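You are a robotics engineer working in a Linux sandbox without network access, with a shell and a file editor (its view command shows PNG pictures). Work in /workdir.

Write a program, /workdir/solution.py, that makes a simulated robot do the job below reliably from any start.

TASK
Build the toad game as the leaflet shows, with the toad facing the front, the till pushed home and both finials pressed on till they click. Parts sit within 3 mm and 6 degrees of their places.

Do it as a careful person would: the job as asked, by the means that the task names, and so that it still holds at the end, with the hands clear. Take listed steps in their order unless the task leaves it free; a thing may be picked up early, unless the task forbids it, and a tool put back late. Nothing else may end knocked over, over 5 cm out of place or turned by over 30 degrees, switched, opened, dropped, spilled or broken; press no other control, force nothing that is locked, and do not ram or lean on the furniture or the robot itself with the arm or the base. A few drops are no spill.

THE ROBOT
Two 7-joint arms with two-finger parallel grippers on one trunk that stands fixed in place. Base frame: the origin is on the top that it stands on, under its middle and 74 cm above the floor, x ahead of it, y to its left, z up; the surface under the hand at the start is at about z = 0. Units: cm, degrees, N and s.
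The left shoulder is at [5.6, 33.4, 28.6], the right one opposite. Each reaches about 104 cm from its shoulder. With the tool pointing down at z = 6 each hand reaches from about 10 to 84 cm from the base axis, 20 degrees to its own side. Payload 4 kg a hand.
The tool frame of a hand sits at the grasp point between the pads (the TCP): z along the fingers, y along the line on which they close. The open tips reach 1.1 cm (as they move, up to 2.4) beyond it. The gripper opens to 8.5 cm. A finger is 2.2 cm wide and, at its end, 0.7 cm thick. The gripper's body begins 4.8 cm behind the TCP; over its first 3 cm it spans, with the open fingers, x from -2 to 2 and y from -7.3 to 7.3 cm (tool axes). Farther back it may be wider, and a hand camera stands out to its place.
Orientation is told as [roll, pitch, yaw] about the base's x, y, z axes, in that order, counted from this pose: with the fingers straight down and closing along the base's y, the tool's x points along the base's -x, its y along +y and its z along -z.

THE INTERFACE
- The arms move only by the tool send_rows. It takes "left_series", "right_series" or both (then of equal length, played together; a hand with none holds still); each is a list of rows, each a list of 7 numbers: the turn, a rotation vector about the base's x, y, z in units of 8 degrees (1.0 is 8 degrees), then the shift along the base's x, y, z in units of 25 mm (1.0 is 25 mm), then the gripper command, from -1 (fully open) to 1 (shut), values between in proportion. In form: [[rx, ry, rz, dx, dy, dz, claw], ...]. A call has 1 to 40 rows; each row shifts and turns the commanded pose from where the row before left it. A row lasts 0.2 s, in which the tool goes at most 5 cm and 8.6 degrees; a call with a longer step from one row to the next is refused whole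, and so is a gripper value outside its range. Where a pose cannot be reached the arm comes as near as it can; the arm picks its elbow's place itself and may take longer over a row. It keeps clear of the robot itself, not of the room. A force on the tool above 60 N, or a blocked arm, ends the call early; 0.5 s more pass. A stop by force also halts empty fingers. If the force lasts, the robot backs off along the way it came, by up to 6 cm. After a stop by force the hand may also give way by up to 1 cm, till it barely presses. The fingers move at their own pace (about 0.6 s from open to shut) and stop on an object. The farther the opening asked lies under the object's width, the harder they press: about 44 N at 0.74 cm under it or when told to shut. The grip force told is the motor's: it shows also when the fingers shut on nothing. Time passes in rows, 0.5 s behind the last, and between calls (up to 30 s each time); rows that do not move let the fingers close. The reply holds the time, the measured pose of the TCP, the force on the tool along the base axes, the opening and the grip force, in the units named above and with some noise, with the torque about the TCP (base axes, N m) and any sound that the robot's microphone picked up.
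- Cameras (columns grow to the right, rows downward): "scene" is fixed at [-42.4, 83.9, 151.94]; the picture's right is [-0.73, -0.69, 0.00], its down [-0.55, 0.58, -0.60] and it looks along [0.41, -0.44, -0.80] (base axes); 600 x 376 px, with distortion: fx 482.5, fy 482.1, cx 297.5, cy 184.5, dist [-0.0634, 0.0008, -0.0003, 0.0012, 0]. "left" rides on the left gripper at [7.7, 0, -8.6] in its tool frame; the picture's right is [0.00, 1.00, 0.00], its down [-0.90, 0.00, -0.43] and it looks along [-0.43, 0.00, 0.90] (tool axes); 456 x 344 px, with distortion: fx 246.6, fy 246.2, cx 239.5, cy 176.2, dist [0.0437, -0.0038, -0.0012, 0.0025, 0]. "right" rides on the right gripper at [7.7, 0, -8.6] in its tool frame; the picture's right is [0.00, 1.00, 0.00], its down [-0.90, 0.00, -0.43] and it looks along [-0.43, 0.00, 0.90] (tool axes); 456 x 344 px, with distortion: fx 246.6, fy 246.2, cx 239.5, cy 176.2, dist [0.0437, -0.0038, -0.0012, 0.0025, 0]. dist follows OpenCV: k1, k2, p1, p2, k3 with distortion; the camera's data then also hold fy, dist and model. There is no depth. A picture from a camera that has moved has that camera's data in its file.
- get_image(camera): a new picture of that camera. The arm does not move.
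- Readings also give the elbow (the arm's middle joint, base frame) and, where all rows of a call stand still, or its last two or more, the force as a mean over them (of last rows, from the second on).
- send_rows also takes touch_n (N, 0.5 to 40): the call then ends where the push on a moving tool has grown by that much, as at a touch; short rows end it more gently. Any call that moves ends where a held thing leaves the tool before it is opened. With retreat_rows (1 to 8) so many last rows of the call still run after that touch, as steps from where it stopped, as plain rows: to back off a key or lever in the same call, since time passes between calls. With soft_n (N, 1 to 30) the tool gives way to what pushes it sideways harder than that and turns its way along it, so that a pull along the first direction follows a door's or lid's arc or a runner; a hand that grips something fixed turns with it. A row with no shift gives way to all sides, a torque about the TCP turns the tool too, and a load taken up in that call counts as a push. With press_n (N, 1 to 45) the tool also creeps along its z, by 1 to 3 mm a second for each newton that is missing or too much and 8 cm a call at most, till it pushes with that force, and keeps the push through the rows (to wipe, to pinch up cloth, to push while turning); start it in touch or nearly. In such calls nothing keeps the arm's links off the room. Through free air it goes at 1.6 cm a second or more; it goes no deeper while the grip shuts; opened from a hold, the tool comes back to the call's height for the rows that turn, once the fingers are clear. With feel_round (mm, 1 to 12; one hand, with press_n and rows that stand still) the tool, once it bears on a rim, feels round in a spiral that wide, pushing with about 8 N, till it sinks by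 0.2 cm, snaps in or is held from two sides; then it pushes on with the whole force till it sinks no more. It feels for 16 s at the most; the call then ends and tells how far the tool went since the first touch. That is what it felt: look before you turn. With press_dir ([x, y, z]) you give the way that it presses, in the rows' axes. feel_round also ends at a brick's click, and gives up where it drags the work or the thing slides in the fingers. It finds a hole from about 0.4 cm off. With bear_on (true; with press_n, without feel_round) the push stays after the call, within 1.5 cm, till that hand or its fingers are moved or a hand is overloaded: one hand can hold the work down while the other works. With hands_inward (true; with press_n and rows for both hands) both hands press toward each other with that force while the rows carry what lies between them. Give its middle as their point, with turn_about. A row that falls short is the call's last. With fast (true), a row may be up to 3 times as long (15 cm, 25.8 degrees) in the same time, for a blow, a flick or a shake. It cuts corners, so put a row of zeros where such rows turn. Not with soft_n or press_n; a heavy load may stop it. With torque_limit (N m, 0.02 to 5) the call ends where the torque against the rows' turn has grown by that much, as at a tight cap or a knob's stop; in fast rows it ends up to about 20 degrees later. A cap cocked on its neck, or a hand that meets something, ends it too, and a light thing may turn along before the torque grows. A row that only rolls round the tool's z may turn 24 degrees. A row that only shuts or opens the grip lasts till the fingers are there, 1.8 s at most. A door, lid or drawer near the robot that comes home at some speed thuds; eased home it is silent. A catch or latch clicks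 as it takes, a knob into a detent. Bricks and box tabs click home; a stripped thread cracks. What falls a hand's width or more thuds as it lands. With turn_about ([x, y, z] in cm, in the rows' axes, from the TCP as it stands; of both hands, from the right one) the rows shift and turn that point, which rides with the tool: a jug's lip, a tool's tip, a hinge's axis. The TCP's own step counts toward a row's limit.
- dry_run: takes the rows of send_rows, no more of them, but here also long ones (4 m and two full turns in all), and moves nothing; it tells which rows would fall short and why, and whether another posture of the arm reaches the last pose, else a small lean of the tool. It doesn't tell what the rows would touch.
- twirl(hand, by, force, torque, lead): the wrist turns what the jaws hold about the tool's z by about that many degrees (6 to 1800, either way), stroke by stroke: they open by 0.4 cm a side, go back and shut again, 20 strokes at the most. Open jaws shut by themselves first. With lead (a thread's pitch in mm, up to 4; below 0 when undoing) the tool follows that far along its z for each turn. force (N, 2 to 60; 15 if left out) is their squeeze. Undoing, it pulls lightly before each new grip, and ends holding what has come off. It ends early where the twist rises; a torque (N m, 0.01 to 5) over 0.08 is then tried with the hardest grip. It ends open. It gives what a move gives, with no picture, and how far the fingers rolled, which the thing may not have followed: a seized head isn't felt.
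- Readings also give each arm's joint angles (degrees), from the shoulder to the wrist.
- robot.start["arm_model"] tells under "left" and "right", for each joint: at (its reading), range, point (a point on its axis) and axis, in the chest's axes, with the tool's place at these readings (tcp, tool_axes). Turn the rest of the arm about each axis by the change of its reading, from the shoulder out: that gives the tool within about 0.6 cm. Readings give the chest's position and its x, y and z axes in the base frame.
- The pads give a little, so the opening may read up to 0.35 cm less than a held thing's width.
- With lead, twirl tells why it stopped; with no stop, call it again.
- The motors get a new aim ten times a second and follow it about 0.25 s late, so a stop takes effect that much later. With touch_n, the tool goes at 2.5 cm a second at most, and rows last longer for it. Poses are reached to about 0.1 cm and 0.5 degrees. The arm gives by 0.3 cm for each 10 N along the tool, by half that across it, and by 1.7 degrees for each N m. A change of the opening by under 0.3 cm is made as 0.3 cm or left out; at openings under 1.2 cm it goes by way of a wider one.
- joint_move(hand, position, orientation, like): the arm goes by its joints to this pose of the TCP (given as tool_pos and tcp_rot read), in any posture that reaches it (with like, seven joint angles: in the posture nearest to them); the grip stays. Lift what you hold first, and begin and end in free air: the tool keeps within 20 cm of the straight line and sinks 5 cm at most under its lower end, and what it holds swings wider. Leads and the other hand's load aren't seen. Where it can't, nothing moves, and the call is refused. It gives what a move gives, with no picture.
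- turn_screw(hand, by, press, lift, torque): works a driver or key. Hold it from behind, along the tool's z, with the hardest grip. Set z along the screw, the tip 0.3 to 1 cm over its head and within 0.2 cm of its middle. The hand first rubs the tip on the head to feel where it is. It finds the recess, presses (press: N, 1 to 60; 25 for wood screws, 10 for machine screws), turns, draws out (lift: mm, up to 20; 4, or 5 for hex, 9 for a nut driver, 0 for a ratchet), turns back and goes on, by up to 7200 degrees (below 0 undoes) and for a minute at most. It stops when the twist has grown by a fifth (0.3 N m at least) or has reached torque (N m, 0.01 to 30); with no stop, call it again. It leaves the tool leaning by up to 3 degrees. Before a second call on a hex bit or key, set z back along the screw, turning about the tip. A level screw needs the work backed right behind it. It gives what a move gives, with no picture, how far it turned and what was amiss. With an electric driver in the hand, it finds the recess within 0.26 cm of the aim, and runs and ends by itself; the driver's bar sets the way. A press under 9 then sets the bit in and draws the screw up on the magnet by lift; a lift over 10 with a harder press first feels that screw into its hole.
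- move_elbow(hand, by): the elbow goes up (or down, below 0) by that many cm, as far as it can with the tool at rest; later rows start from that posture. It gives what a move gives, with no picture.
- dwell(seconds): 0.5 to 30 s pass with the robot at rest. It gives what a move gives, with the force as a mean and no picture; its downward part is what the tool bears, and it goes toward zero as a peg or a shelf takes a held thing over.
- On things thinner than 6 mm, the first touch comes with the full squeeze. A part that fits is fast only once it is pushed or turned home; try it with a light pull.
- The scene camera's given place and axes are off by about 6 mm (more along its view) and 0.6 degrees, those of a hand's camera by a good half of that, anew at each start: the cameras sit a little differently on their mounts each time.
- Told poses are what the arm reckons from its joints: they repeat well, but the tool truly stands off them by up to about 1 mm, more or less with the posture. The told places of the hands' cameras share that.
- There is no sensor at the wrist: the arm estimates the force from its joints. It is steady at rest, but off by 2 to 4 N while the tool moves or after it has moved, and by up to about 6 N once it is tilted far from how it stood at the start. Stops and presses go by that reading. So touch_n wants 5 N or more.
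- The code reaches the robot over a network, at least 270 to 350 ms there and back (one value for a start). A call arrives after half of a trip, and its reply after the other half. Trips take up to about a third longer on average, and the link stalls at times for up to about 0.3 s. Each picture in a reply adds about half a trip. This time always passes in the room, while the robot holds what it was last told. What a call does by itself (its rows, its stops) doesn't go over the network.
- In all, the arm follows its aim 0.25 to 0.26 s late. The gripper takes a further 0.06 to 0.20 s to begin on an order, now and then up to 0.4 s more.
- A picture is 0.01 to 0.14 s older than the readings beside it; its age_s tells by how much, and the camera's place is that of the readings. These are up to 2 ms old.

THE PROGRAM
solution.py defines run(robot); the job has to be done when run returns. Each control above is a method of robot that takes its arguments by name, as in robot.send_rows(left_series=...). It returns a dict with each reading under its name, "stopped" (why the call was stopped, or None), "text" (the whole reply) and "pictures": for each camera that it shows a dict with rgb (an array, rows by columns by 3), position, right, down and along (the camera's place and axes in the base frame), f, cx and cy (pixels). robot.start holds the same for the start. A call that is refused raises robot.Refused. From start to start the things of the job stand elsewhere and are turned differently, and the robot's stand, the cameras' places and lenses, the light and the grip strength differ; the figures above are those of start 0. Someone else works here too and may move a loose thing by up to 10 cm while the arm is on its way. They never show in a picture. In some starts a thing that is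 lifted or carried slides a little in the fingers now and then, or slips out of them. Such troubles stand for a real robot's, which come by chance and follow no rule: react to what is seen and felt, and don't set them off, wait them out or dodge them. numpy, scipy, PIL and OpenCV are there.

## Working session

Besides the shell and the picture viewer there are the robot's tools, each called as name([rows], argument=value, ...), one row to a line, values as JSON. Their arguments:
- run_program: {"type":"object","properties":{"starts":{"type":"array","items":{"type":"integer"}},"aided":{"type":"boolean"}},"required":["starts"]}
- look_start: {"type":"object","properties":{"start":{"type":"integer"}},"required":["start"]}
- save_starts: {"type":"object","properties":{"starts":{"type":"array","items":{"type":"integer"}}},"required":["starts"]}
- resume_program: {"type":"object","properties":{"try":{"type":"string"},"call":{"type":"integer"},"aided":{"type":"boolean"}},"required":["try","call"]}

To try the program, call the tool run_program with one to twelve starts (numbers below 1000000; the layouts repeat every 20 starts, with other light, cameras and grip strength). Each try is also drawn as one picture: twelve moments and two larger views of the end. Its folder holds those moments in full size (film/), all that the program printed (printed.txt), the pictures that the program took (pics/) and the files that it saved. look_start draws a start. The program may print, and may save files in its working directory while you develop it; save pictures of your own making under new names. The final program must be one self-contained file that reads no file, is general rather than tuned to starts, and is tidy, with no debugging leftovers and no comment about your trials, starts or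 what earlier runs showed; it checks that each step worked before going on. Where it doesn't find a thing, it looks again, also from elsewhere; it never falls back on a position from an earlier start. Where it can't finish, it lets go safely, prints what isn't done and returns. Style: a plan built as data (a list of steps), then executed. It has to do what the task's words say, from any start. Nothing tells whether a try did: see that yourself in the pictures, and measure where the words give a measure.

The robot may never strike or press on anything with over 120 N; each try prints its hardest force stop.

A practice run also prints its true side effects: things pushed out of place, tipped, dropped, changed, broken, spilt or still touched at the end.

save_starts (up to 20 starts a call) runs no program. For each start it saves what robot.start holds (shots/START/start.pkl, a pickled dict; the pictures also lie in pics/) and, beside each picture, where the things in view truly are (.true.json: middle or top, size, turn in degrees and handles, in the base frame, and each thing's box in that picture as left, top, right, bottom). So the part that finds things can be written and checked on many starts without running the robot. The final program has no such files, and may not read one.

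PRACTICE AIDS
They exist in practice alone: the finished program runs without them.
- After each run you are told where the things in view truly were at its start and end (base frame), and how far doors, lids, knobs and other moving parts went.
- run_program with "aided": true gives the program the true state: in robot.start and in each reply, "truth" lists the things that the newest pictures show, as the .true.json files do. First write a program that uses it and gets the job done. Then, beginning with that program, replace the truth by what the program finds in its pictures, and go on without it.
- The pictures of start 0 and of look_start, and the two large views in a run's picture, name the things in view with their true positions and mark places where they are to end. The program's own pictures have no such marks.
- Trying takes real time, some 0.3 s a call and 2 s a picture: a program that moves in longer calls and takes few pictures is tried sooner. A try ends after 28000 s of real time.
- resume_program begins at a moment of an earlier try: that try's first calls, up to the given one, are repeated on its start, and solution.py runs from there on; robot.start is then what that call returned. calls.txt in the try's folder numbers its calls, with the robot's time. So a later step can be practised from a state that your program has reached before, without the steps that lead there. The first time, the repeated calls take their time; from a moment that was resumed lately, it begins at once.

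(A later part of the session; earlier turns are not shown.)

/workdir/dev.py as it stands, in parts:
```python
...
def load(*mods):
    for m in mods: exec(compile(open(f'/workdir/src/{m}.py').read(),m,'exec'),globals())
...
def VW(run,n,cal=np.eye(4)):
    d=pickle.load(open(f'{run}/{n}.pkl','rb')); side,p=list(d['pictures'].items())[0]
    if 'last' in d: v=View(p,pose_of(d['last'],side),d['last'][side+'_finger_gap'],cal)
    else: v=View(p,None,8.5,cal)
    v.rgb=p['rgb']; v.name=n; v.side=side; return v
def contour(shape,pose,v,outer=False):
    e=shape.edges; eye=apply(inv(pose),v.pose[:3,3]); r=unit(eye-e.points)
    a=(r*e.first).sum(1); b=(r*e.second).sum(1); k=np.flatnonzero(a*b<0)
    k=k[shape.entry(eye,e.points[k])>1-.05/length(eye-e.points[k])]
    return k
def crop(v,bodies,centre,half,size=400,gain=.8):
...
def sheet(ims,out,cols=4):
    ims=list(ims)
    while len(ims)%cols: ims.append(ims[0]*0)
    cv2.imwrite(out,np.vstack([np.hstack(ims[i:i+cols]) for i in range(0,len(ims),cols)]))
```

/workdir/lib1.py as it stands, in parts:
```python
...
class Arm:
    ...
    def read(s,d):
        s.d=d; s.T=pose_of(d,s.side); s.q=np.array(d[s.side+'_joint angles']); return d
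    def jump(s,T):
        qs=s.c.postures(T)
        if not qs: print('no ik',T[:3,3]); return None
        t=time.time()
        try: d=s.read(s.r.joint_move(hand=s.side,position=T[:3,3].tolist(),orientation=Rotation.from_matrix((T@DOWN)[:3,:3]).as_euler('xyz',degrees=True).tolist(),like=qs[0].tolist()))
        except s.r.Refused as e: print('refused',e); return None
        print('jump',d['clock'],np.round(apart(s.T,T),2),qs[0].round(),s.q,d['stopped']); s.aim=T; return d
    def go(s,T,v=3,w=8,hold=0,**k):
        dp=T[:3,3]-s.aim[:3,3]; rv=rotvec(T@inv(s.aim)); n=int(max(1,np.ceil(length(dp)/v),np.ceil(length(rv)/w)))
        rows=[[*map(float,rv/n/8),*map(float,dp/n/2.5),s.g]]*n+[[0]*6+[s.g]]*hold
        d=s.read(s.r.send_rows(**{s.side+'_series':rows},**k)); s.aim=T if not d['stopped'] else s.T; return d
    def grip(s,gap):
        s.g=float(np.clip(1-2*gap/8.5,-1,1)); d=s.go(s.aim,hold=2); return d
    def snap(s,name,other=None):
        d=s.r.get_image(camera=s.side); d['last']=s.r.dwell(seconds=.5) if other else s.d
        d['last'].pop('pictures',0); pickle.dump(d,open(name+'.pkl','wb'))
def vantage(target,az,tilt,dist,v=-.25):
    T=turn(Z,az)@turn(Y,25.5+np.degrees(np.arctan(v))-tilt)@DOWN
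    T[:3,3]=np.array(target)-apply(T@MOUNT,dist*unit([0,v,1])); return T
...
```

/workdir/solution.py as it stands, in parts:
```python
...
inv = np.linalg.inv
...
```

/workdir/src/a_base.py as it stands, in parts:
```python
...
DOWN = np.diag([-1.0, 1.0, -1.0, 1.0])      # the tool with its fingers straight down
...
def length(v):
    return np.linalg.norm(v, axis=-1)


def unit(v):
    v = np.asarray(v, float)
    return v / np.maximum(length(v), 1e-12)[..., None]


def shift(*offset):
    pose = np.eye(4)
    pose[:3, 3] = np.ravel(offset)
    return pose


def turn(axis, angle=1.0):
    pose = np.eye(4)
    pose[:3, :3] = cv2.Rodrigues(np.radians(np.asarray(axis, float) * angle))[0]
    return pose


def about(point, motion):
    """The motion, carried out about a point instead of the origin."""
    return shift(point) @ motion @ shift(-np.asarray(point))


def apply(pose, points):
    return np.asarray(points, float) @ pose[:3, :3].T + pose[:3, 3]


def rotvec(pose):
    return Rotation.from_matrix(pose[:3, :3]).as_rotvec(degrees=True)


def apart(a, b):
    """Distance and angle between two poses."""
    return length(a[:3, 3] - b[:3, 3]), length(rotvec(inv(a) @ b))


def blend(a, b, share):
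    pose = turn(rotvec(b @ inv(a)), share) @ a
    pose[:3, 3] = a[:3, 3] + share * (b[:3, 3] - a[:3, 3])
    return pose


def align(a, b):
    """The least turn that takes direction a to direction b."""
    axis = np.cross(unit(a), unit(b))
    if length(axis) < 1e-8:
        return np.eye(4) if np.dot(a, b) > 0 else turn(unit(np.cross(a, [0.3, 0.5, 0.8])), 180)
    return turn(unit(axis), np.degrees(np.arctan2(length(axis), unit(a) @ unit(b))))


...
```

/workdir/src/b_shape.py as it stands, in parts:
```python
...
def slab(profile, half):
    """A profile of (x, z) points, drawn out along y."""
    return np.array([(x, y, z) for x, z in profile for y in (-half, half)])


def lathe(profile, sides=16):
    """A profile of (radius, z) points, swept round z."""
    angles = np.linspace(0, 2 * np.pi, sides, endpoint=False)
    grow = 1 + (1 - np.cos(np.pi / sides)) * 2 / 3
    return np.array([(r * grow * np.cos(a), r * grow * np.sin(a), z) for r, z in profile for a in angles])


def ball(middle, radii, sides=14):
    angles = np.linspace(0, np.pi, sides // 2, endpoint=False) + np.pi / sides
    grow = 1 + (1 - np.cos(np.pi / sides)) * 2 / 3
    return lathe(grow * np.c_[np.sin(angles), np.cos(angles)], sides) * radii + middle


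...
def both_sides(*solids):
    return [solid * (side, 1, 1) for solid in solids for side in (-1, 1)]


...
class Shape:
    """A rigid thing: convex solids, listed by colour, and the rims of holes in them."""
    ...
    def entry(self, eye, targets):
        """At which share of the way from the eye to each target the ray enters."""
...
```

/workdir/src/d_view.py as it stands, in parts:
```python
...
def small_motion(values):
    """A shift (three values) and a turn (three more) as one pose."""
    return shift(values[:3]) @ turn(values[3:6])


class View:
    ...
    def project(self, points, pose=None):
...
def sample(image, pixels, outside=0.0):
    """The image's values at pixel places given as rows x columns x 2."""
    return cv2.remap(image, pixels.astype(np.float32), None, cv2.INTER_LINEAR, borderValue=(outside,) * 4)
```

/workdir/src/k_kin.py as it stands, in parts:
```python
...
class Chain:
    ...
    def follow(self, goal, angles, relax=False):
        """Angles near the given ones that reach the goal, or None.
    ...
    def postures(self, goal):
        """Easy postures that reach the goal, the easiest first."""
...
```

View /workdir/tmp/a.png

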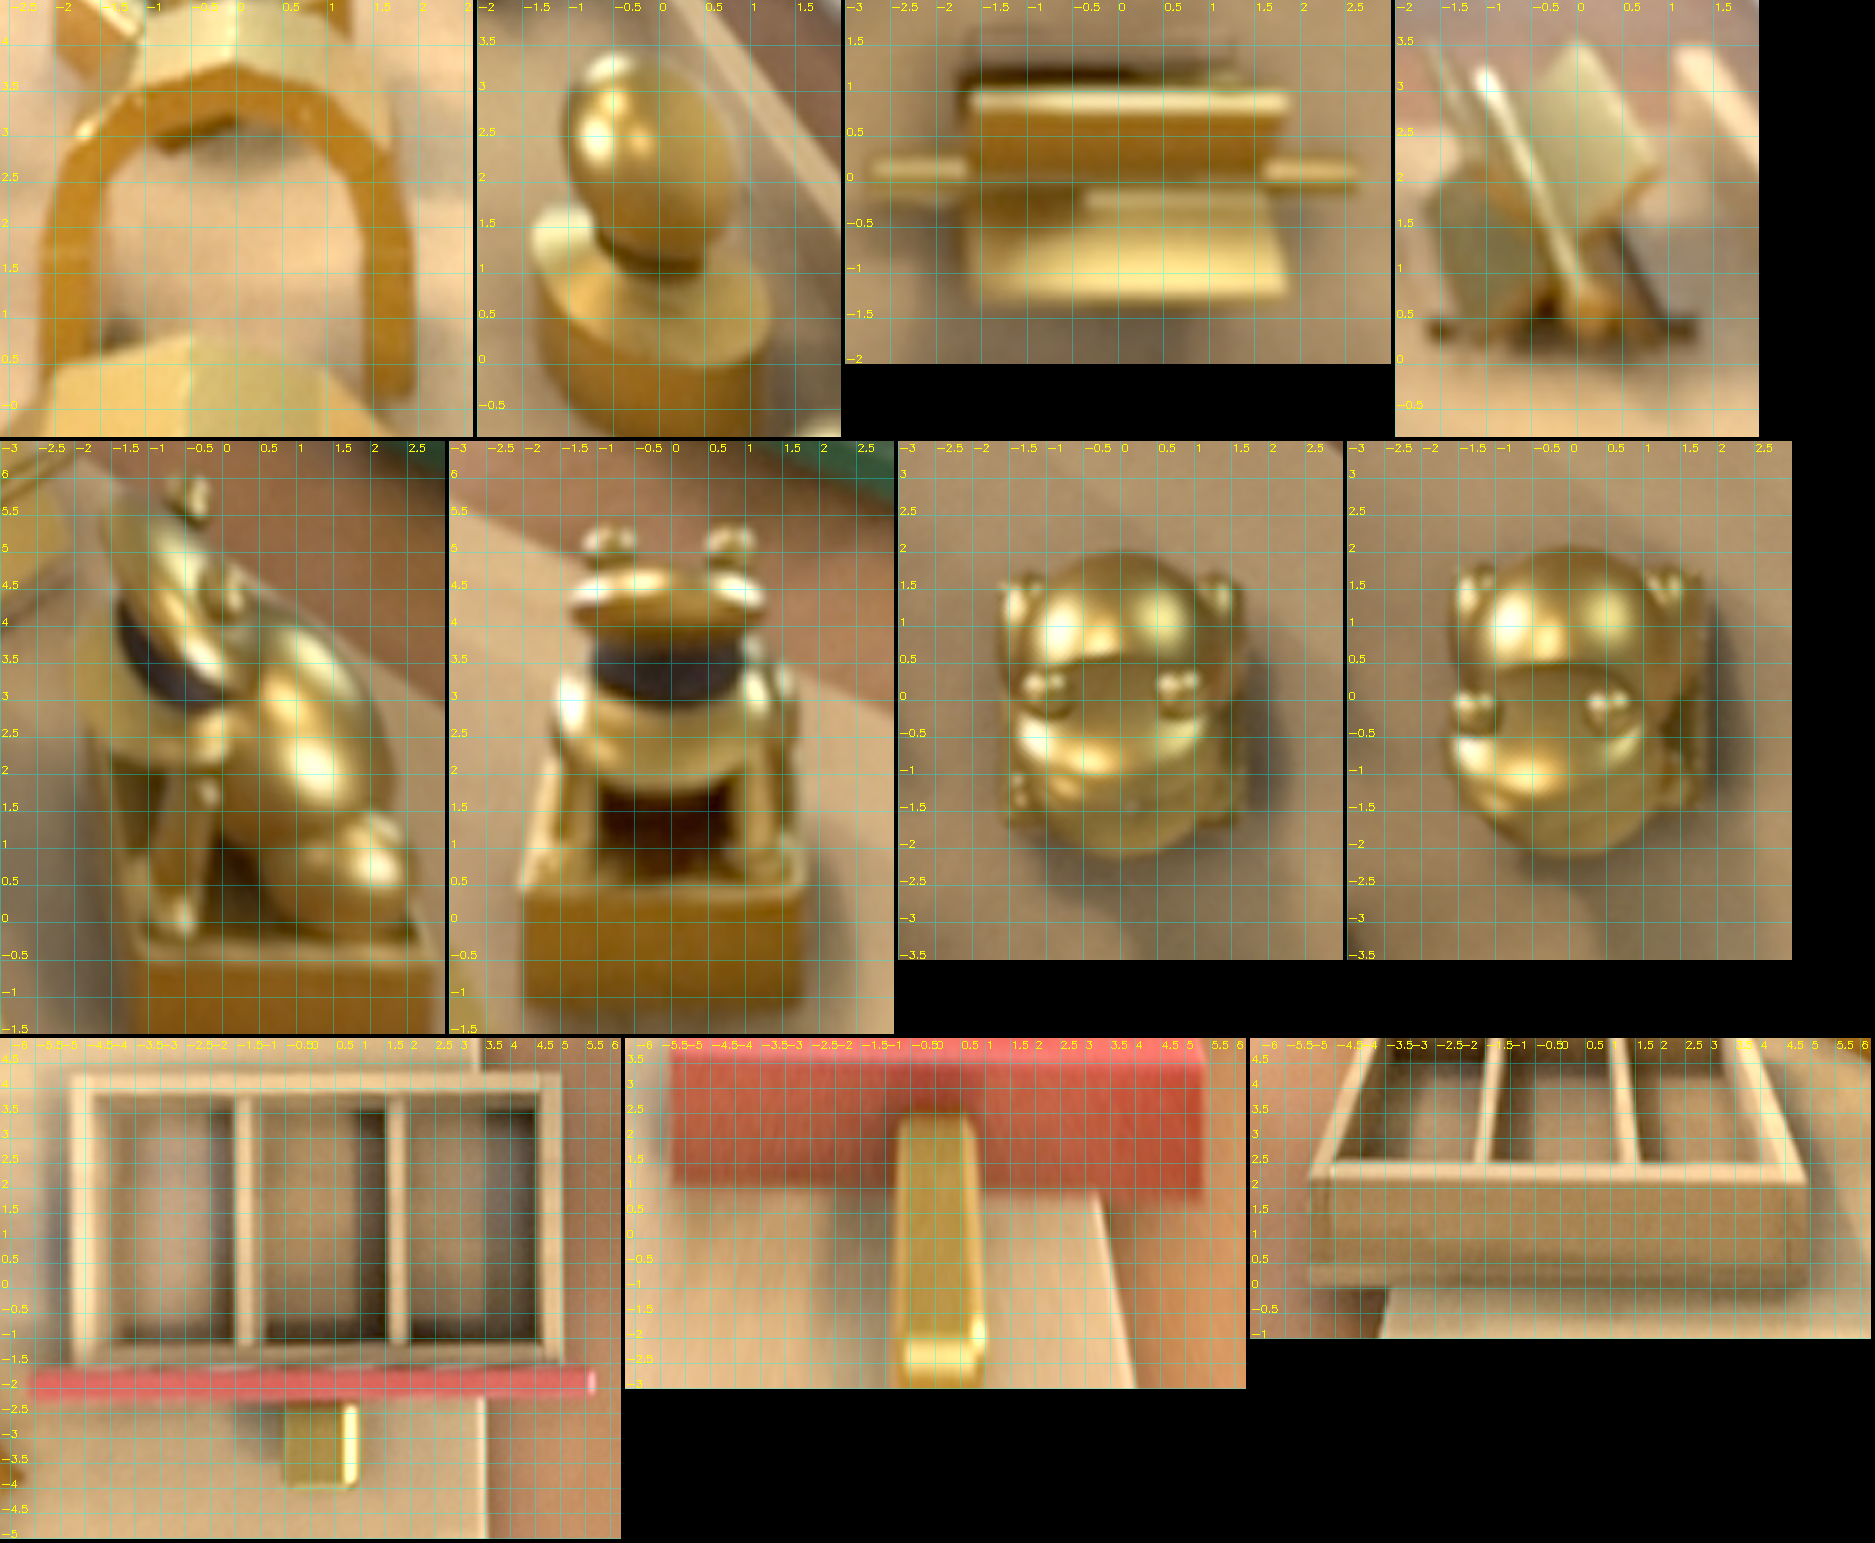

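```bash
cd /workdir; cat > m5.py <<'EOF'
from dev import *
from scipy.optimize import least_squares
C=pickle.load(open('tmp/cal1.pkl','rb'))
def views(r,names):
    out=[]
    for n in names:
        v=VW(r,n); v.pose=v.told@C[v.side]; out.append(v)
    return out
def bridge(g):
    out=both_sides(box((g['i'],2.1),(-.7,.7),(0,g['h'])))
    for a in np.radians(np.arange(0,180,30)):
        out.append(slab([(r*np.cos(b),g['h']+r*np.sin(b)) for r in (g['i'],2.1) for b in (a,a+np.pi/6)],.7))
    return out
def finial(g): return [lathe([(g['R'],0),(g['R'],g['h'])],20),lathe([(g['n'],g['h']),(g['n'],2)]),ball((0,0,g['c']),g['r'],20)]
def mill(g): return [rod((-2.7,0,0),(2.7,0,0),g['a']),box((-g['l'],g['l']),(-g['r'],g['r']),(-g['t'],g['t'])),box((-g['l'],g['l']),(-g['t'],g['t']),(-g['r'],g['r']))]
def tb(c,r,a): return apply(shift(c)@turn(X,a),ball((0,0,0),r,16))
def toad(g):
    return [box((-1.8,1.8),(-1.8,1.8),(0,g['h'])),tb((0,g['by'],g['bz']),(g['ba'],g['bb'],g['bc']),g['bt']),
      tb((0,g['jy'],g['jz']),(g['ja'],g['jb'],g['jc']),g['jt']),tb((0,g['hy'],g['hz']),(g['ha'],g['hb'],g['hc']),g['ht']),
      tb((0,-.7,3.9),(1.05,.8,.6),0)]+both_sides(ball((g['ex'],g['ey'],g['ez']),g['er']),tb((g['tx'],g['ty'],g['tz']),(g['ta'],g['tb'],g['tc']),0),rod((1.3,-1.1,1.3),(1.15,-.8,3.0),.28))
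def till(g):
    return [box((-g['w'],g['w']),(0,g['d']),(0,g['h'])),box((-5.6,5.6),(-g['t'],0),(g['p0'],g['p1'])),apply(turn(Z,0),slab([(x*g['kw'],g['kz']+z*g['kh']) for x in (-1,1) for z in (-1,1)],(g['kl']-g['t'])/2))-(0,(g['kl']+g['t'])/2,0)]
def back(g): return [slab([(-9.4,0),(9.4,0),(9.4,g['h']),(g['x'],g['h2']),(0,g['h3']),(-g['x'],g['h2']),(-9.4,g['h'])],.4)]
def side(g): return [slab([(-7.4,0),(7.4,0),(7.4,g['h']),(g['x'],g['h']),(-7.4,g['l'])],.4)]
def fit(fn,g,Ts,vs,others,sig=.25,fixed=(),Ls=(5,4,3,2,2),dof=(0,1,5)):
    keys=[k for k in g if k not in fixed]; x0=np.r_[[g[k] for k in keys],np.zeros(len(dof)*len(Ts)+2*len(vs))]; x=x0.copy(); n0=len(keys); n1=n0+len(dof)*len(Ts)
    def state(x):
        out=[]
        for T,u in zip(Ts,x[n0:n1].reshape(len(Ts),-1)):
            m=np.zeros(6); m[list(dof)]=u; out.append(about(T[:3,3],small_motion(m))@T)
        return fn({**g,**dict(zip(keys,x))}),out
    sg=np.array([8 if k.endswith('t') and len(k)==2 else sig for k in keys])
    for L in Ls:
        sol,TT=state(x); sh=Shape(.15,a=sol); e=sh.edges; obs=[]
        sid=np.abs(np.maximum.reduceat(e.points@sh.planes[:,:3].T+sh.planes[:,3],sh.starts,axis=1)).argmin(1)
        for vi,v in enumerate(vs):
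          for ti,T in enumerate(TT):
            k=contour(sh,T,v); eye=v.pose[:3,3]; P=apply(T,e.points[k]); m=unit(np.cross(P-eye,e.tangents[k]@T[:3,:3].T)); m*=np.sign((m*((e.first+e.second)[k]@T[:3,:3].T)).sum(1))[:,None]
            Po=P+m*length(P-eye)[:,None]*3/246; ok=np.ones(len(P),bool)
            for s2,T2 in [(sh,t) for t in TT]+others:
                I=inv(T2); ok&=np.isinf(s2.entry(apply(I,eye),apply(I,Po))) if s2 is not CABINET else s2.entry(apply(I,eye),apply(I,Po))>1
                if s2 is not sh or T2 is not T: ok&=s2.entry(apply(I,eye),apply(I,P))>1
            uv=v.project(P); n=unit(v.project(Po)-uv); t=unit(v.project(P+.01*e.tangents[k]@T[:3,:3].T)-uv); n2=np.c_[t[:,1],-t[:,0]]; n=n2*np.sign((n*n2).sum(1))[:,None]
            s=np.arange(-L,L+.01,.25); Q=uv[:,None]+s[None,:,None]*n[:,None]; im=cv2.GaussianBlur(v.light,(0,0),.6)
            if not len(Q): continue
            ch=np.log(im[...,1]/im[...,2]) if fn in (bridge,finial,mill,toad) else None
            d3=sample(im,Q+.6*n[:,None])-sample(im,Q-.6*n[:,None])
            if ch is None: gr=length(d3)/sample(im,Q).sum(-1)**.5
            else: gr=np.abs(d3[...,2]-.2*d3[...,1])/sample(im,Q).sum(-1)**.3
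            j=gr.argmax(1); ok&=(j>0)&(j<len(s)-1)&(gr.max(1)>.01)&(uv[:,0]>6)&(uv[:,0]<450)&(uv[:,1]>6)&(uv[:,1]<205)
            q=uv+s[j][:,None]*n
            def ray(p): return np.c_[cv2.undistortPoints(p.reshape(-1,1,2),np.array([[v.focal[0],0,v.centre[0]],[0,v.focal[1],v.centre[1]],[0,0,1]]),v.dist).reshape(-1,2),np.ones(len(p))]@v.pose[:3,:3].T
            mm=unit(np.cross(ray(q-t),ray(q+t))); mm*=np.sign((mm*m).sum(1))[:,None]
            obs.append((vi,ti,sid[k][ok],mm[ok],length(P-eye)[ok],P[ok]))
        def res(x):
            sol,TT=state(x); out=[]
            for vi,ti,sd,mm,dist,P in obs:
                eye=apply(vs[vi].pose,np.r_[x[n1+2*vi:n1+2*vi+2],0]); r=np.zeros(len(sd))
                for s in np.unique(sd): r[sd==s]=((apply(TT[ti],sol[s])-eye)@mm[sd==s].T).max(0)
                out.append(r/dist*246)
            return np.concatenate(out+[(x-x0)[:n0]/sg*.5,x[n1:]/.05*.5])
        x=least_squares(res,x,loss='cauchy',f_scale=.5,max_nfev=6).x
    print(fn.__name__,{k:round(float(a),2) for k,a in zip(keys,x)},x[n0:n1].round(2),np.median(abs(res(x))).round(2))
    sol,TT=state(x); return [(Shape(.15,a=sol),T) for T in TT]
if __name__=='__main__':
    vs=views('runs/004_start0',[f'brass{i}' for i in range(8)]+['till2','till3'])+views('runs/003_start0',[f'board{i}' for i in range(6)])
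    J=dict(
     bridge=(bridge,dict(i=1.5,h=1.7),[shift(36.65,y,.8) for y in (-13.25,-18.45)]),
     finial=(finial,dict(R=1.2,h=1.2,n=.6,c=2.3,r=.9),[shift(42.95,y,.8) for y in (-14.55,-19.05)]),
     mill=(mill,dict(a=.25,l=1.7,r=1.45,t=.1),[shift(42.45,-6.05,1.9)@turn(Z,-90)@turn(X,45)]),
     toad=(toad,dict(h=1.4,by=.6,bz=2.8,ba=1.5,bb=1.55,bc=1.3,bt=0,jy=-.8,jz=3.3,ja=1.45,jb=1.35,jc=.5,jt=0,hy=-.4,hz=4.5,ha=1.3,hb=1.0,hc=.45,ht=-10,ex=.75,ey=-.1,ez=5.05,er=.35,tx=1.35,ty=1.0,tz=2,ta=.45,tb=.85,tc=.65),[shift(35.8,-7.6,.8)@turn(Z,39)]),
     till=(till,dict(w=5,d=6,h=2.4,t=.6,p0=0,p1=3,kw=.8,kh=.8,kz=1.5,kl=2.6),[shift(26.35,-11.45,.8)@turn(Z,179)@shift(0,-1.7,0)]))
    B={k:[(Shape(a=f(g)),T) for T in Ts] for k,(f,g,Ts) in J.items()}
    for k,(f,g,Ts) in J.items():
        vv=vs if k!='till' else views('runs/004_start0',[f'till{i}' for i in range(5)]+['brass2','brass5'])+views('runs/003_start0',['board2','board4','board3'])
        B[k]=fit(f,g,Ts,vv,[b for kk in B if kk!=k for b in B[kk]]+[(CABINET,C['T'])],dof=(0,1,2,5))
    ws=views('runs/003_start0',['rack0','rack1','rack2','rack4','cab_back','cab_top0'])+views('runs/004_start0',['rcal4','rcal5','rcal1'])
    W=[(Shape(a=side(dict(h=7.6,x=5,l=2.8))),shift(34,y,.8)) for y in (33.5,39)]
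    B['back']=fit(back,dict(h=7.6,x=4.7,h2=8.1,h3=8.3),[shift(34,44.5,.8)],ws,W+[(CABINET,C['T'])],sig=.5,fixed=('x',))
    B['side']=fit(side,dict(h=7.6,x=5,l=2.8),[w[1] for w in W],ws,B['back']+[(CABINET,C['T'])],sig=.5)
    A=sum(B.values(),[])
    t=B['toad'][0][1][:3,3]+[0,0,2.7]
    sheet([crop(vs[i],B['toad'],t,4,380) for i in (0,4,5,6,7)]+[crop(vs[i],A,[40.5,-12.5,2],8,380) for i in (1,4,5)]+[crop(vs[9],A,[26,-11,2],7,380),crop(ws[3],A,[34,39,4],11,380)],'tmp/a.png',5)
EOF
time python3 m5.py
```

```text
bridge {'i': 1.51, 'h': 1.63} [-0.03  0.03  0.04 -0.2  -0.03  0.03  0.07 -0.08] 0.18
finial {'R': 1.2, 'h': 0.93, 'n': 0.64, 'c': 2.19, 'r': 0.89} [-0.1  -0.01  0.17 -0.34 -0.12  0.01  0.19 -0.24] 0.29
mill {'a': 0.12, 'l': 1.62, 'r': 1.45, 't': 0.11} [-0.07 -0.08  0.17 -0.39] 0.29
toad {'h': 1.27, 'by': -0.18, 'bz': 1.94, 'ba': 1.63, 'bb': 2.24, 'bc': 2.01, 'bt': -7.93, 'jy': -0.99, 'jz': 3.24, 'ja': 1.38, 'jb': 1.31, 'jc': 0.35, 'jt': 10.04, 'hy': -0.85, 'hz': 4.43, 'ha': 0.96, 'hb': 0.92, 'hc': 0.64, 'ht': -38.81, 'ex': 0.85, 'ey': -0.16, 'ez': 5.07, 'er': 0.22, 'tx': 1.33, 'ty': 0.7, 'tz': 2.06, 'ta': 0.43, 'tb': 1.06, 'tc': 0.56} [-0.06  0.17  0.06 -0.05] 0.37
till {'w': 4.99, 'd': 6.08, 'h': 2.12, 't': 0.44, 'p0': -0.13, 'p1': 2.54, 'kw': 0.67, 'kh': 0.57, 'kz': 1.63, 'kl': 2.2} [-0.18  0.1   0.13 -0.18] 0.33
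back {'h': 7.43, 'h2': 7.74, 'h3': 7.75} [0.09 0.49 0.21] 0.36
side {'h': 7.45, 'x': 4.64, 'l': 2.25} [ 0.08  0.34 -0.05  0.16  0.39  0.02] 0.29/workdir/m5.py:49: RuntimeWarning: invalid value encountered in divide
  else: gr=np.abs(d3[...,2]-.2*d3[...,1])/sample(im,Q).sum(-1)**.3
/workdir/m5.py:49: RuntimeWarning: divide by zero encountered in divide
  else: gr=np.abs(d3[...,2]-.2*d3[...,1])/sample(im,Q).sum(-1)**.3
/workdir/m5.py:48: RuntimeWarning: divide by zero encountered in divide
  if ch is None: gr=length(d3)/sample(im,Q).sum(-1)**.5
/workdir/m5.py:48: RuntimeWarning: invalid value encountered in divide
  if ch is None: gr=length(d3)/sample(im,Q).sum(-1)**.5

real	0m24.457s
user	0m35.711s
sys	0m0.437s
```

View /workdir/tmp/a.png

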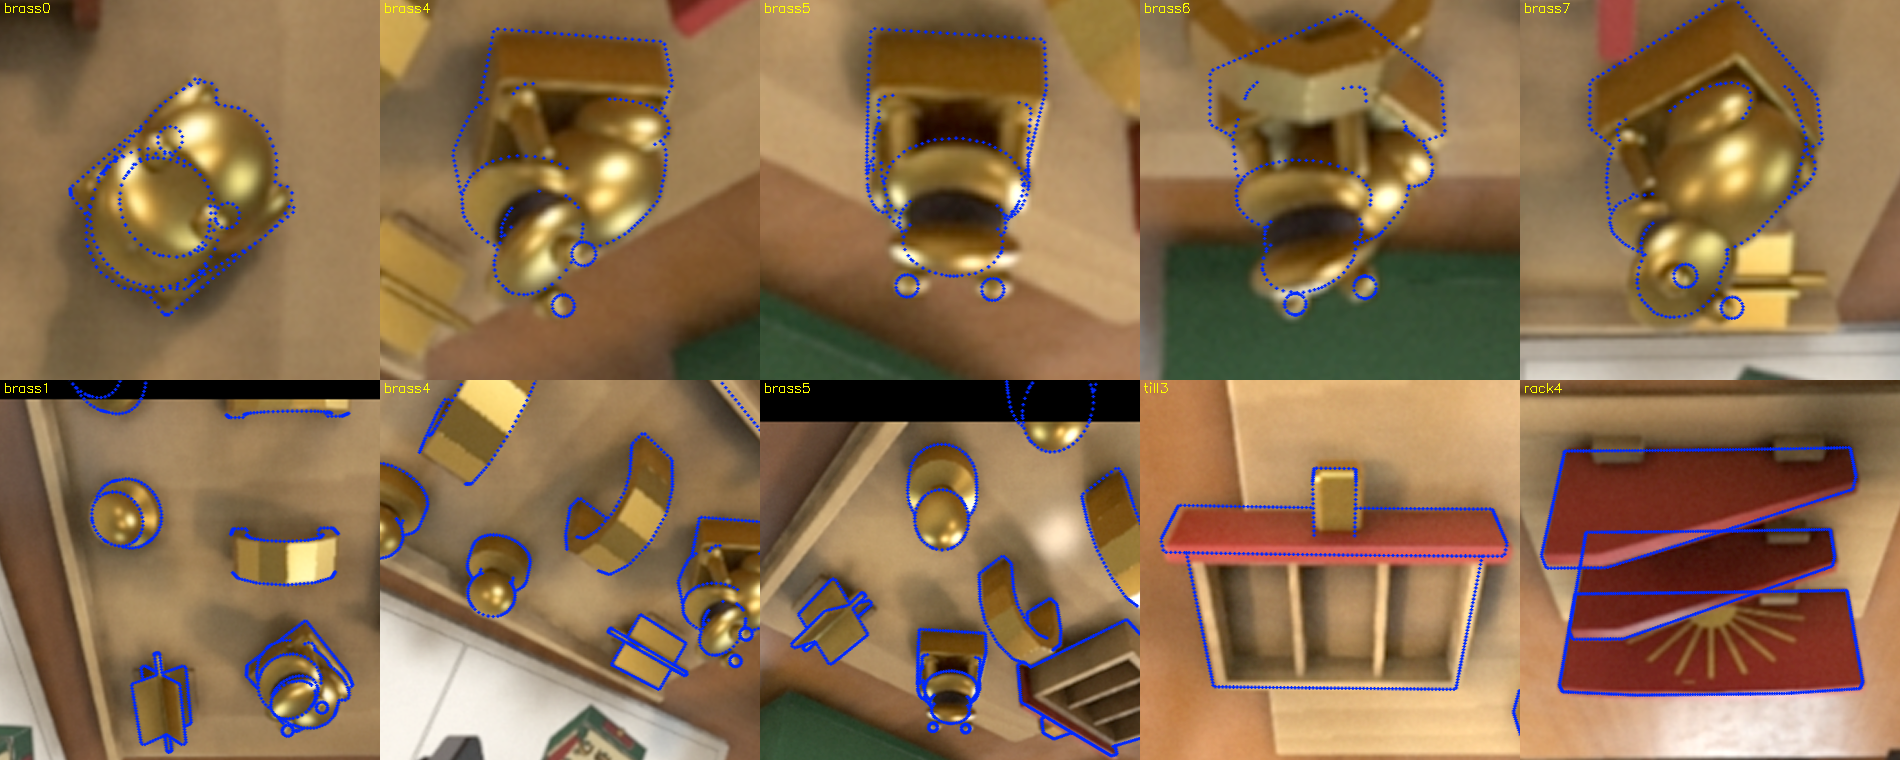

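```bash
cd /workdir; cat > ex1.py <<'EOF'
def tip(g): return np.sqrt(5.75 ** 2 - (g / 2 - 0.57) ** 2) - 3.3
def rep(a,m):
    d=a.d; s=a.side
    print(f"{d['clock']:.0f} {m}",d[s+'_tool_pos'],'F',d[s+'_ft_force'],'gap',d[s+'_finger_gap'],d[s+'_gripper_force'],'q',a.q.round().astype(int).tolist(),d['stopped'] or '',[l for l in d['text'].split('\n') if l.split(':')[0] not in KEYS and 'joints allow' not in l])
def travel(a,T):
    qs=a.c.postures(T); q=min(qs,key=a.c.strain)
    swing=align(a.aim[:3,2],T[:3,2]); mid=swing@a.aim; mid[:3,3]=T[:3,3]
    qm=a.c.follow(mid,a.q,relax=False); 
    roll=rotvec(inv(mid)@T)[2]; sg=a.c.axes[6]@a.c.tool[:3,2]
    want=(q[6]-(qm[6] if qm is not None else a.q[6]))*sg
    roll+=360*np.round((want-roll)/360)
    n=int(max(1,np.ceil(apart(a.aim,mid)[0]/4.5),np.ceil((apart(a.aim,mid)[1]+abs(roll))/8)))
    P=[blend(a.aim,mid,i/n)@turn(Z,roll*i/n) for i in range(n+1)]
    rows=[[*map(float,rotvec(v@inv(u))/8),*map(float,(v-u)[:3,3]/2.5),a.g] for u,v in zip(P,P[1:])]
    for i in range(0,n,40): a.read(a.r.send_rows(**{a.side+'_series':rows[i:i+40]}))
    a.aim=T; rep(a,f'travel want {q.round().astype(int).tolist()}')
    if apart(a.T,T)[0]>.5 or apart(a.T,T)[1]>2: a.aim=a.T; a.jump(T)
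def up(T,z): T=T.copy(); T[2,3]=z; return T
def run(robot):
    global KEYS; KEYS=set(robot.start)
    a=Arm(robot,'right'); l=Arm(robot,'left')
    travel(l,shift(35,48,30)@turn(Z,90)@DOWN)
    a.go(a.aim@turn(Z,60),w=20); rep(a,'roll'); a.go(a.aim@turn(Z,-60),w=8); rep(a,'roll back')
    CR=shift(30.06,13.94,0)@turn(Z,174.7); CL=shift(30.2,14.08,0)@turn(Z,174.7)
    def job(a,o,name,P,G,width,goal,lift,show=(),press=None):
        T=P@G; travel(a,up(T,27)); a.grip(width+1.6); a.go(shift(0,0,5)@T); a.go(T,v=1.5,touch_n=8); rep(a,name+' at'); a.grip(0); rep(a,'grip'); a.snap(name+'_held0')
        a.go(up(T,27)); rep(a,'lift')
        if show:
            S=np.array([38,5,34.]); 
            V=vantage(S-[0,0,.5],-90 if a.side=='right' else 90,88,show[0],v=-.2)
            travel(a,shift(S)@turn(Z,show[1])@DOWN); travel(o,V)
            for y in show[1:]:
                travel(a,shift(S)@turn(Z,y)@DOWN); o.snap(f'{name}_show{y}',1)
            travel(o,shift(35,48 if a.side=='right' else -48,32)@turn(Z,90 if a.side=='right' else -90)@DOWN)
        T=goal@G; travel(a,up(T,max(27,T[2,3]+lift+2))); a.go(shift(0,0,lift)@T,hold=2); rep(a,'hover'); a.snap(name+'_hover')
        a.go(shift(0,0,-.5)@T,v=.25,touch_n=7); rep(a,f'down (want z {T[2,3]:.2f})')
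        a.read(robot.dwell(seconds=.5)); rep(a,'dwell')
        if press: a.go(a.aim,hold=10,press_n=press); rep(a,'press'); a.aim=a.T
        a.grip(width+1.2); a.go(up(a.aim,27)); a.snap(name+'_done'); rep(a,'done')
        print([t for t in robot.get_image(camera='scene')['truth'] if name[:4] in t['name'] or 'cab' in t['name']])
    job(a,l,'toad',shift(35.75,-7.5,.8)@turn(Z,39),shift(0,0,.8+tip(3.6))@turn(Z,90)@DOWN,3.6,CR@shift(0,2.6,6.5),1.5,(19,0,45,-45,90))
    job(a,l,'mill',shift(42.42,-6.08,1.9)@turn(Z,-90),shift(0,0,-.7+tip(5.4))@turn(Z,90)@DOWN,5.4,CR@shift(0,-4.6,8.85),2.2,(19,0))
    job(a,l,'bridge',shift(36.63,-13.22,.8),shift(0,0,2+tip(1.4))@DOWN,1.4,CR@shift(6,-4.2,6.5),1.5)
    job(l,a,'back',shift(34.05,44.55,.8),shift(0,0,5.3+tip(.8))@turn(Z,180)@DOWN,.8,CL@shift(0,7.9,7),9,(26,0))
    job(l,a,'side',shift(34.05,39.05,.8),shift(0,0,2.5+tip(.8))@turn(Z,180)@DOWN,.8,CL@shift(9.9,0,7)@turn(Z,90),9,(24,0))
    job(a,l,'finial',shift(42.88,-14.55,.8),shift(0,0,.2+tip(2.4))@DOWN,2.4,CR@shift(9.9,7.9,15)@turn(Z,90),1.6,(18,90),press=40)
    job(a,l,'till',shift(26.2,-11.35,.8)@turn(Z,179)@shift(0,-1.7,0),shift(0,-1.85,.5+tip(1.5))@turn(Z,90)@DOWN,1.5,CR@shift(0,-24,.8),1,(22,0,90))
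EOF
cat src/a_base.py src/k_kin.py lib1.py ex1.py > solution.py
```

```text
(no output)
```

run_program(starts=[0], aided=true)

```text
start 0: the program crashed; ended at 376 s after 162 calls; force stops 0; side effects: sp till is still touched; picture: runs/005_start0/film.png
truly, at the start (base frame, cm): toad game cabinet middle [30.1, 14.0, 7.9], turned 175.0 degrees; back wall middle [34.0, 44.5, 5.0], turned 0.0 degrees; side wall middle [34.0, 39.0, 4.6], turned 0.0 degrees; side wall middle [34.0, 33.5, 4.6], turned 0.0 degrees; brass toad middle [35.9, -7.6, 3.5], turned 39.0 degrees; brass mill middle [42.5, -6.0, 1.9], turned -90.0 degrees; brass bridge middle [36.7, -13.2, 2.7], turned 0.0 degrees; brass bridge middle [36.7, -18.4, 2.7], turned 0.0 degrees; score till middle [26.4, -11.4, 2.3], turned 179.0 degrees; brass finial middle [43.0, -14.5, 2.4], turned -90.0 degrees; brass finial middle [43.0, -19.0, 2.4], turned -90.0 degrees; toad game leaflet middle [58.9, -12.5, 13.3], turned -88.0 degrees; brass parts board middle [34.5, -12.0, 1.0], turned -90.0 degrees; wall board rack middle [34.0, 39.0, 1.1], turned -90.0 degrees
truly, at the end (base frame, cm): toad game cabinet middle [30.1, 14.0, 7.9], turned 175.0 degrees; back wall middle [15.0, -1.3, 0.8], turned -52.0 degrees; side wall middle [20.3, 15.0, 10.8], turned -95.0 degrees; side wall middle [34.0, 33.5, 4.6], turned 0.0 degrees; brass toad middle [30.0, 11.6, 9.1], turned 175.0 degrees; brass mill middle [30.5, 18.5, 8.8], turned 175.0 degrees; brass bridge middle [24.2, 18.7, 8.9], turned 175.0 degrees; brass bridge middle [36.7, -18.4, 2.7], turned 0.0 degrees; score till middle [38.1, 8.8, 32.6], turned 0.0 degrees; brass finial middle [19.6, 7.0, 16.6], turned 171.0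 degrees; brass finial middle [43.0, -19.0, 2.4], turned -90.0 degrees; wall board rack middle [34.0, 39.0, 1.1], turned -90.0 degrees; toad game leaflet middle [58.9, -12.5, 13.3], turned -88.0 degrees; brass parts board middle [34.4, -12.0, 1.0], turned -90.0 degrees
brass finial', 'centre': [43.0, -19.0, 2.4], 'size': [2.4, 2.4, 3.2], 'yaw': -90.0, 'tilt': 0, 'foot_top_z': [0.8, 4.0]}]
331 travel want [24, 6, -30, 108, 3, 67, 34] [26.26, -8.18, 25.72] F [1.7, 0.5, -0.9] gap 3.59 0.0 q [51, 6, 0, 110, 0, 65, 39]  []
jump 333.7 [0.04 0.25] [ 24.   6. -30. 108.   3.  67.  34.] [ 25.    6.2 -28.3 108.    3.   66.5  34.8] None
340 till at [26.19, -7.86, 3.74] F [1.6, 0.1, 0.7] gap 3.13 0.0 q [39, 33, -15, 129, 23, 20, 15]  []
342 grip [26.22, -7.84, 3.75] F [1.0, -0.5, 0.4] gap 1.6 43.6 q [40, 33, -15, 129, 23, 21, 15]  ['left_mean force: [0.46, -0.03, 2.26]', 'right_mean force: [1.37, -0.43, 0.72]']
346 lift [26.2, -7.82, 27.03] F [1.1, -1.7, -1.6] gap 1.6 44.3 q [25, 6, -29, 108, 4, 67, 34]  []
349 travel want [34, 29, -29, 66, 13, 88, 120] [37.97, 5.03, 33.94] F [0.3, -0.7, -1.9] gap 1.6 43.7 q [26, 32, -45, 66, 22, 90, 114]  []
356 travel want [-47, 19, -31, 116, -59, 86, -48] [38.1, 16.84, 39.53] F [1.2, 1.1, -0.3] gap 1.95 0.0 q [-14, 16, 11, 116, -63, 98, -42]  []
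357 travel want [34, 29, -29, 66, 13, 88, 120] [38.02, 5.03, 33.97] F [0.4, -0.5, -2.3] gap 1.6 44.1 q [26, 32, -45, 66, 22, 90, 113]  ['left_mean force: [1.25, 1.2, -0.24]', 'right_mean force: [0.47, -0.58, -2.28]']
367 travel want [34, 29, -29, 66, 13, 88, -150] [37.99, 5.06, 33.97] F [1.7, -0.4, -0.2] gap 1.6 44.1 q [58, 26, 13, 68, -6, 87, -135]  []
376 travel want [-55, 4, -29, 100, 2, 76, 115] [35.25, 48.24, 32.16] F [-0.2, -0.8, 0.9] gap 1.95 0.0 q [-23, 3, 5, 100, -1, 76, 119]  []
Traceback (most recent call last):
  File "solution.py", line 243, in run
    job(a,l,'till',shift(26.2,-11.35,.8)@turn(Z,179)@shift(0,-1.7,0),shift(0,-1.85,.5+tip(1.5))@turn(Z,90)@DOWN,1.5,CR@shift(0,-24,.8),1,(22,0,90))
    ~~~^^^^^^^^^^^^^^^^^^^^^^^^^^^^^^^^^^^^^^^^^^^^^^^^^^^^^^^^^^^^^^^^^^^^^^^^^^^^^^^^^^^^^^^^^^^^^^^^^^^^^^^^^^^^^^^^^^^^^^^^^^^^^^^^^^^^^^^^^^^^
  File "solution.py", line 231, in job
    T=goal@G; travel(a,up(T,max(27,T[2,3]+lift+2))); a.go(shift(0,0,lift)@T,hold=2); rep(a,'hover'); a.snap(name+'_hover')
              ~~~~~~^^^^^^^^^^^^^^^^^^^^^^^^^^^^^^^
  File "solution.py", line 202, in travel
    qs=a.c.postures(T); q=min(qs,key=a.c.strain)
                          ~~~^^^^^^^^^^^^^^^^^^^
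ValueError: min() iterable argument is empty
```

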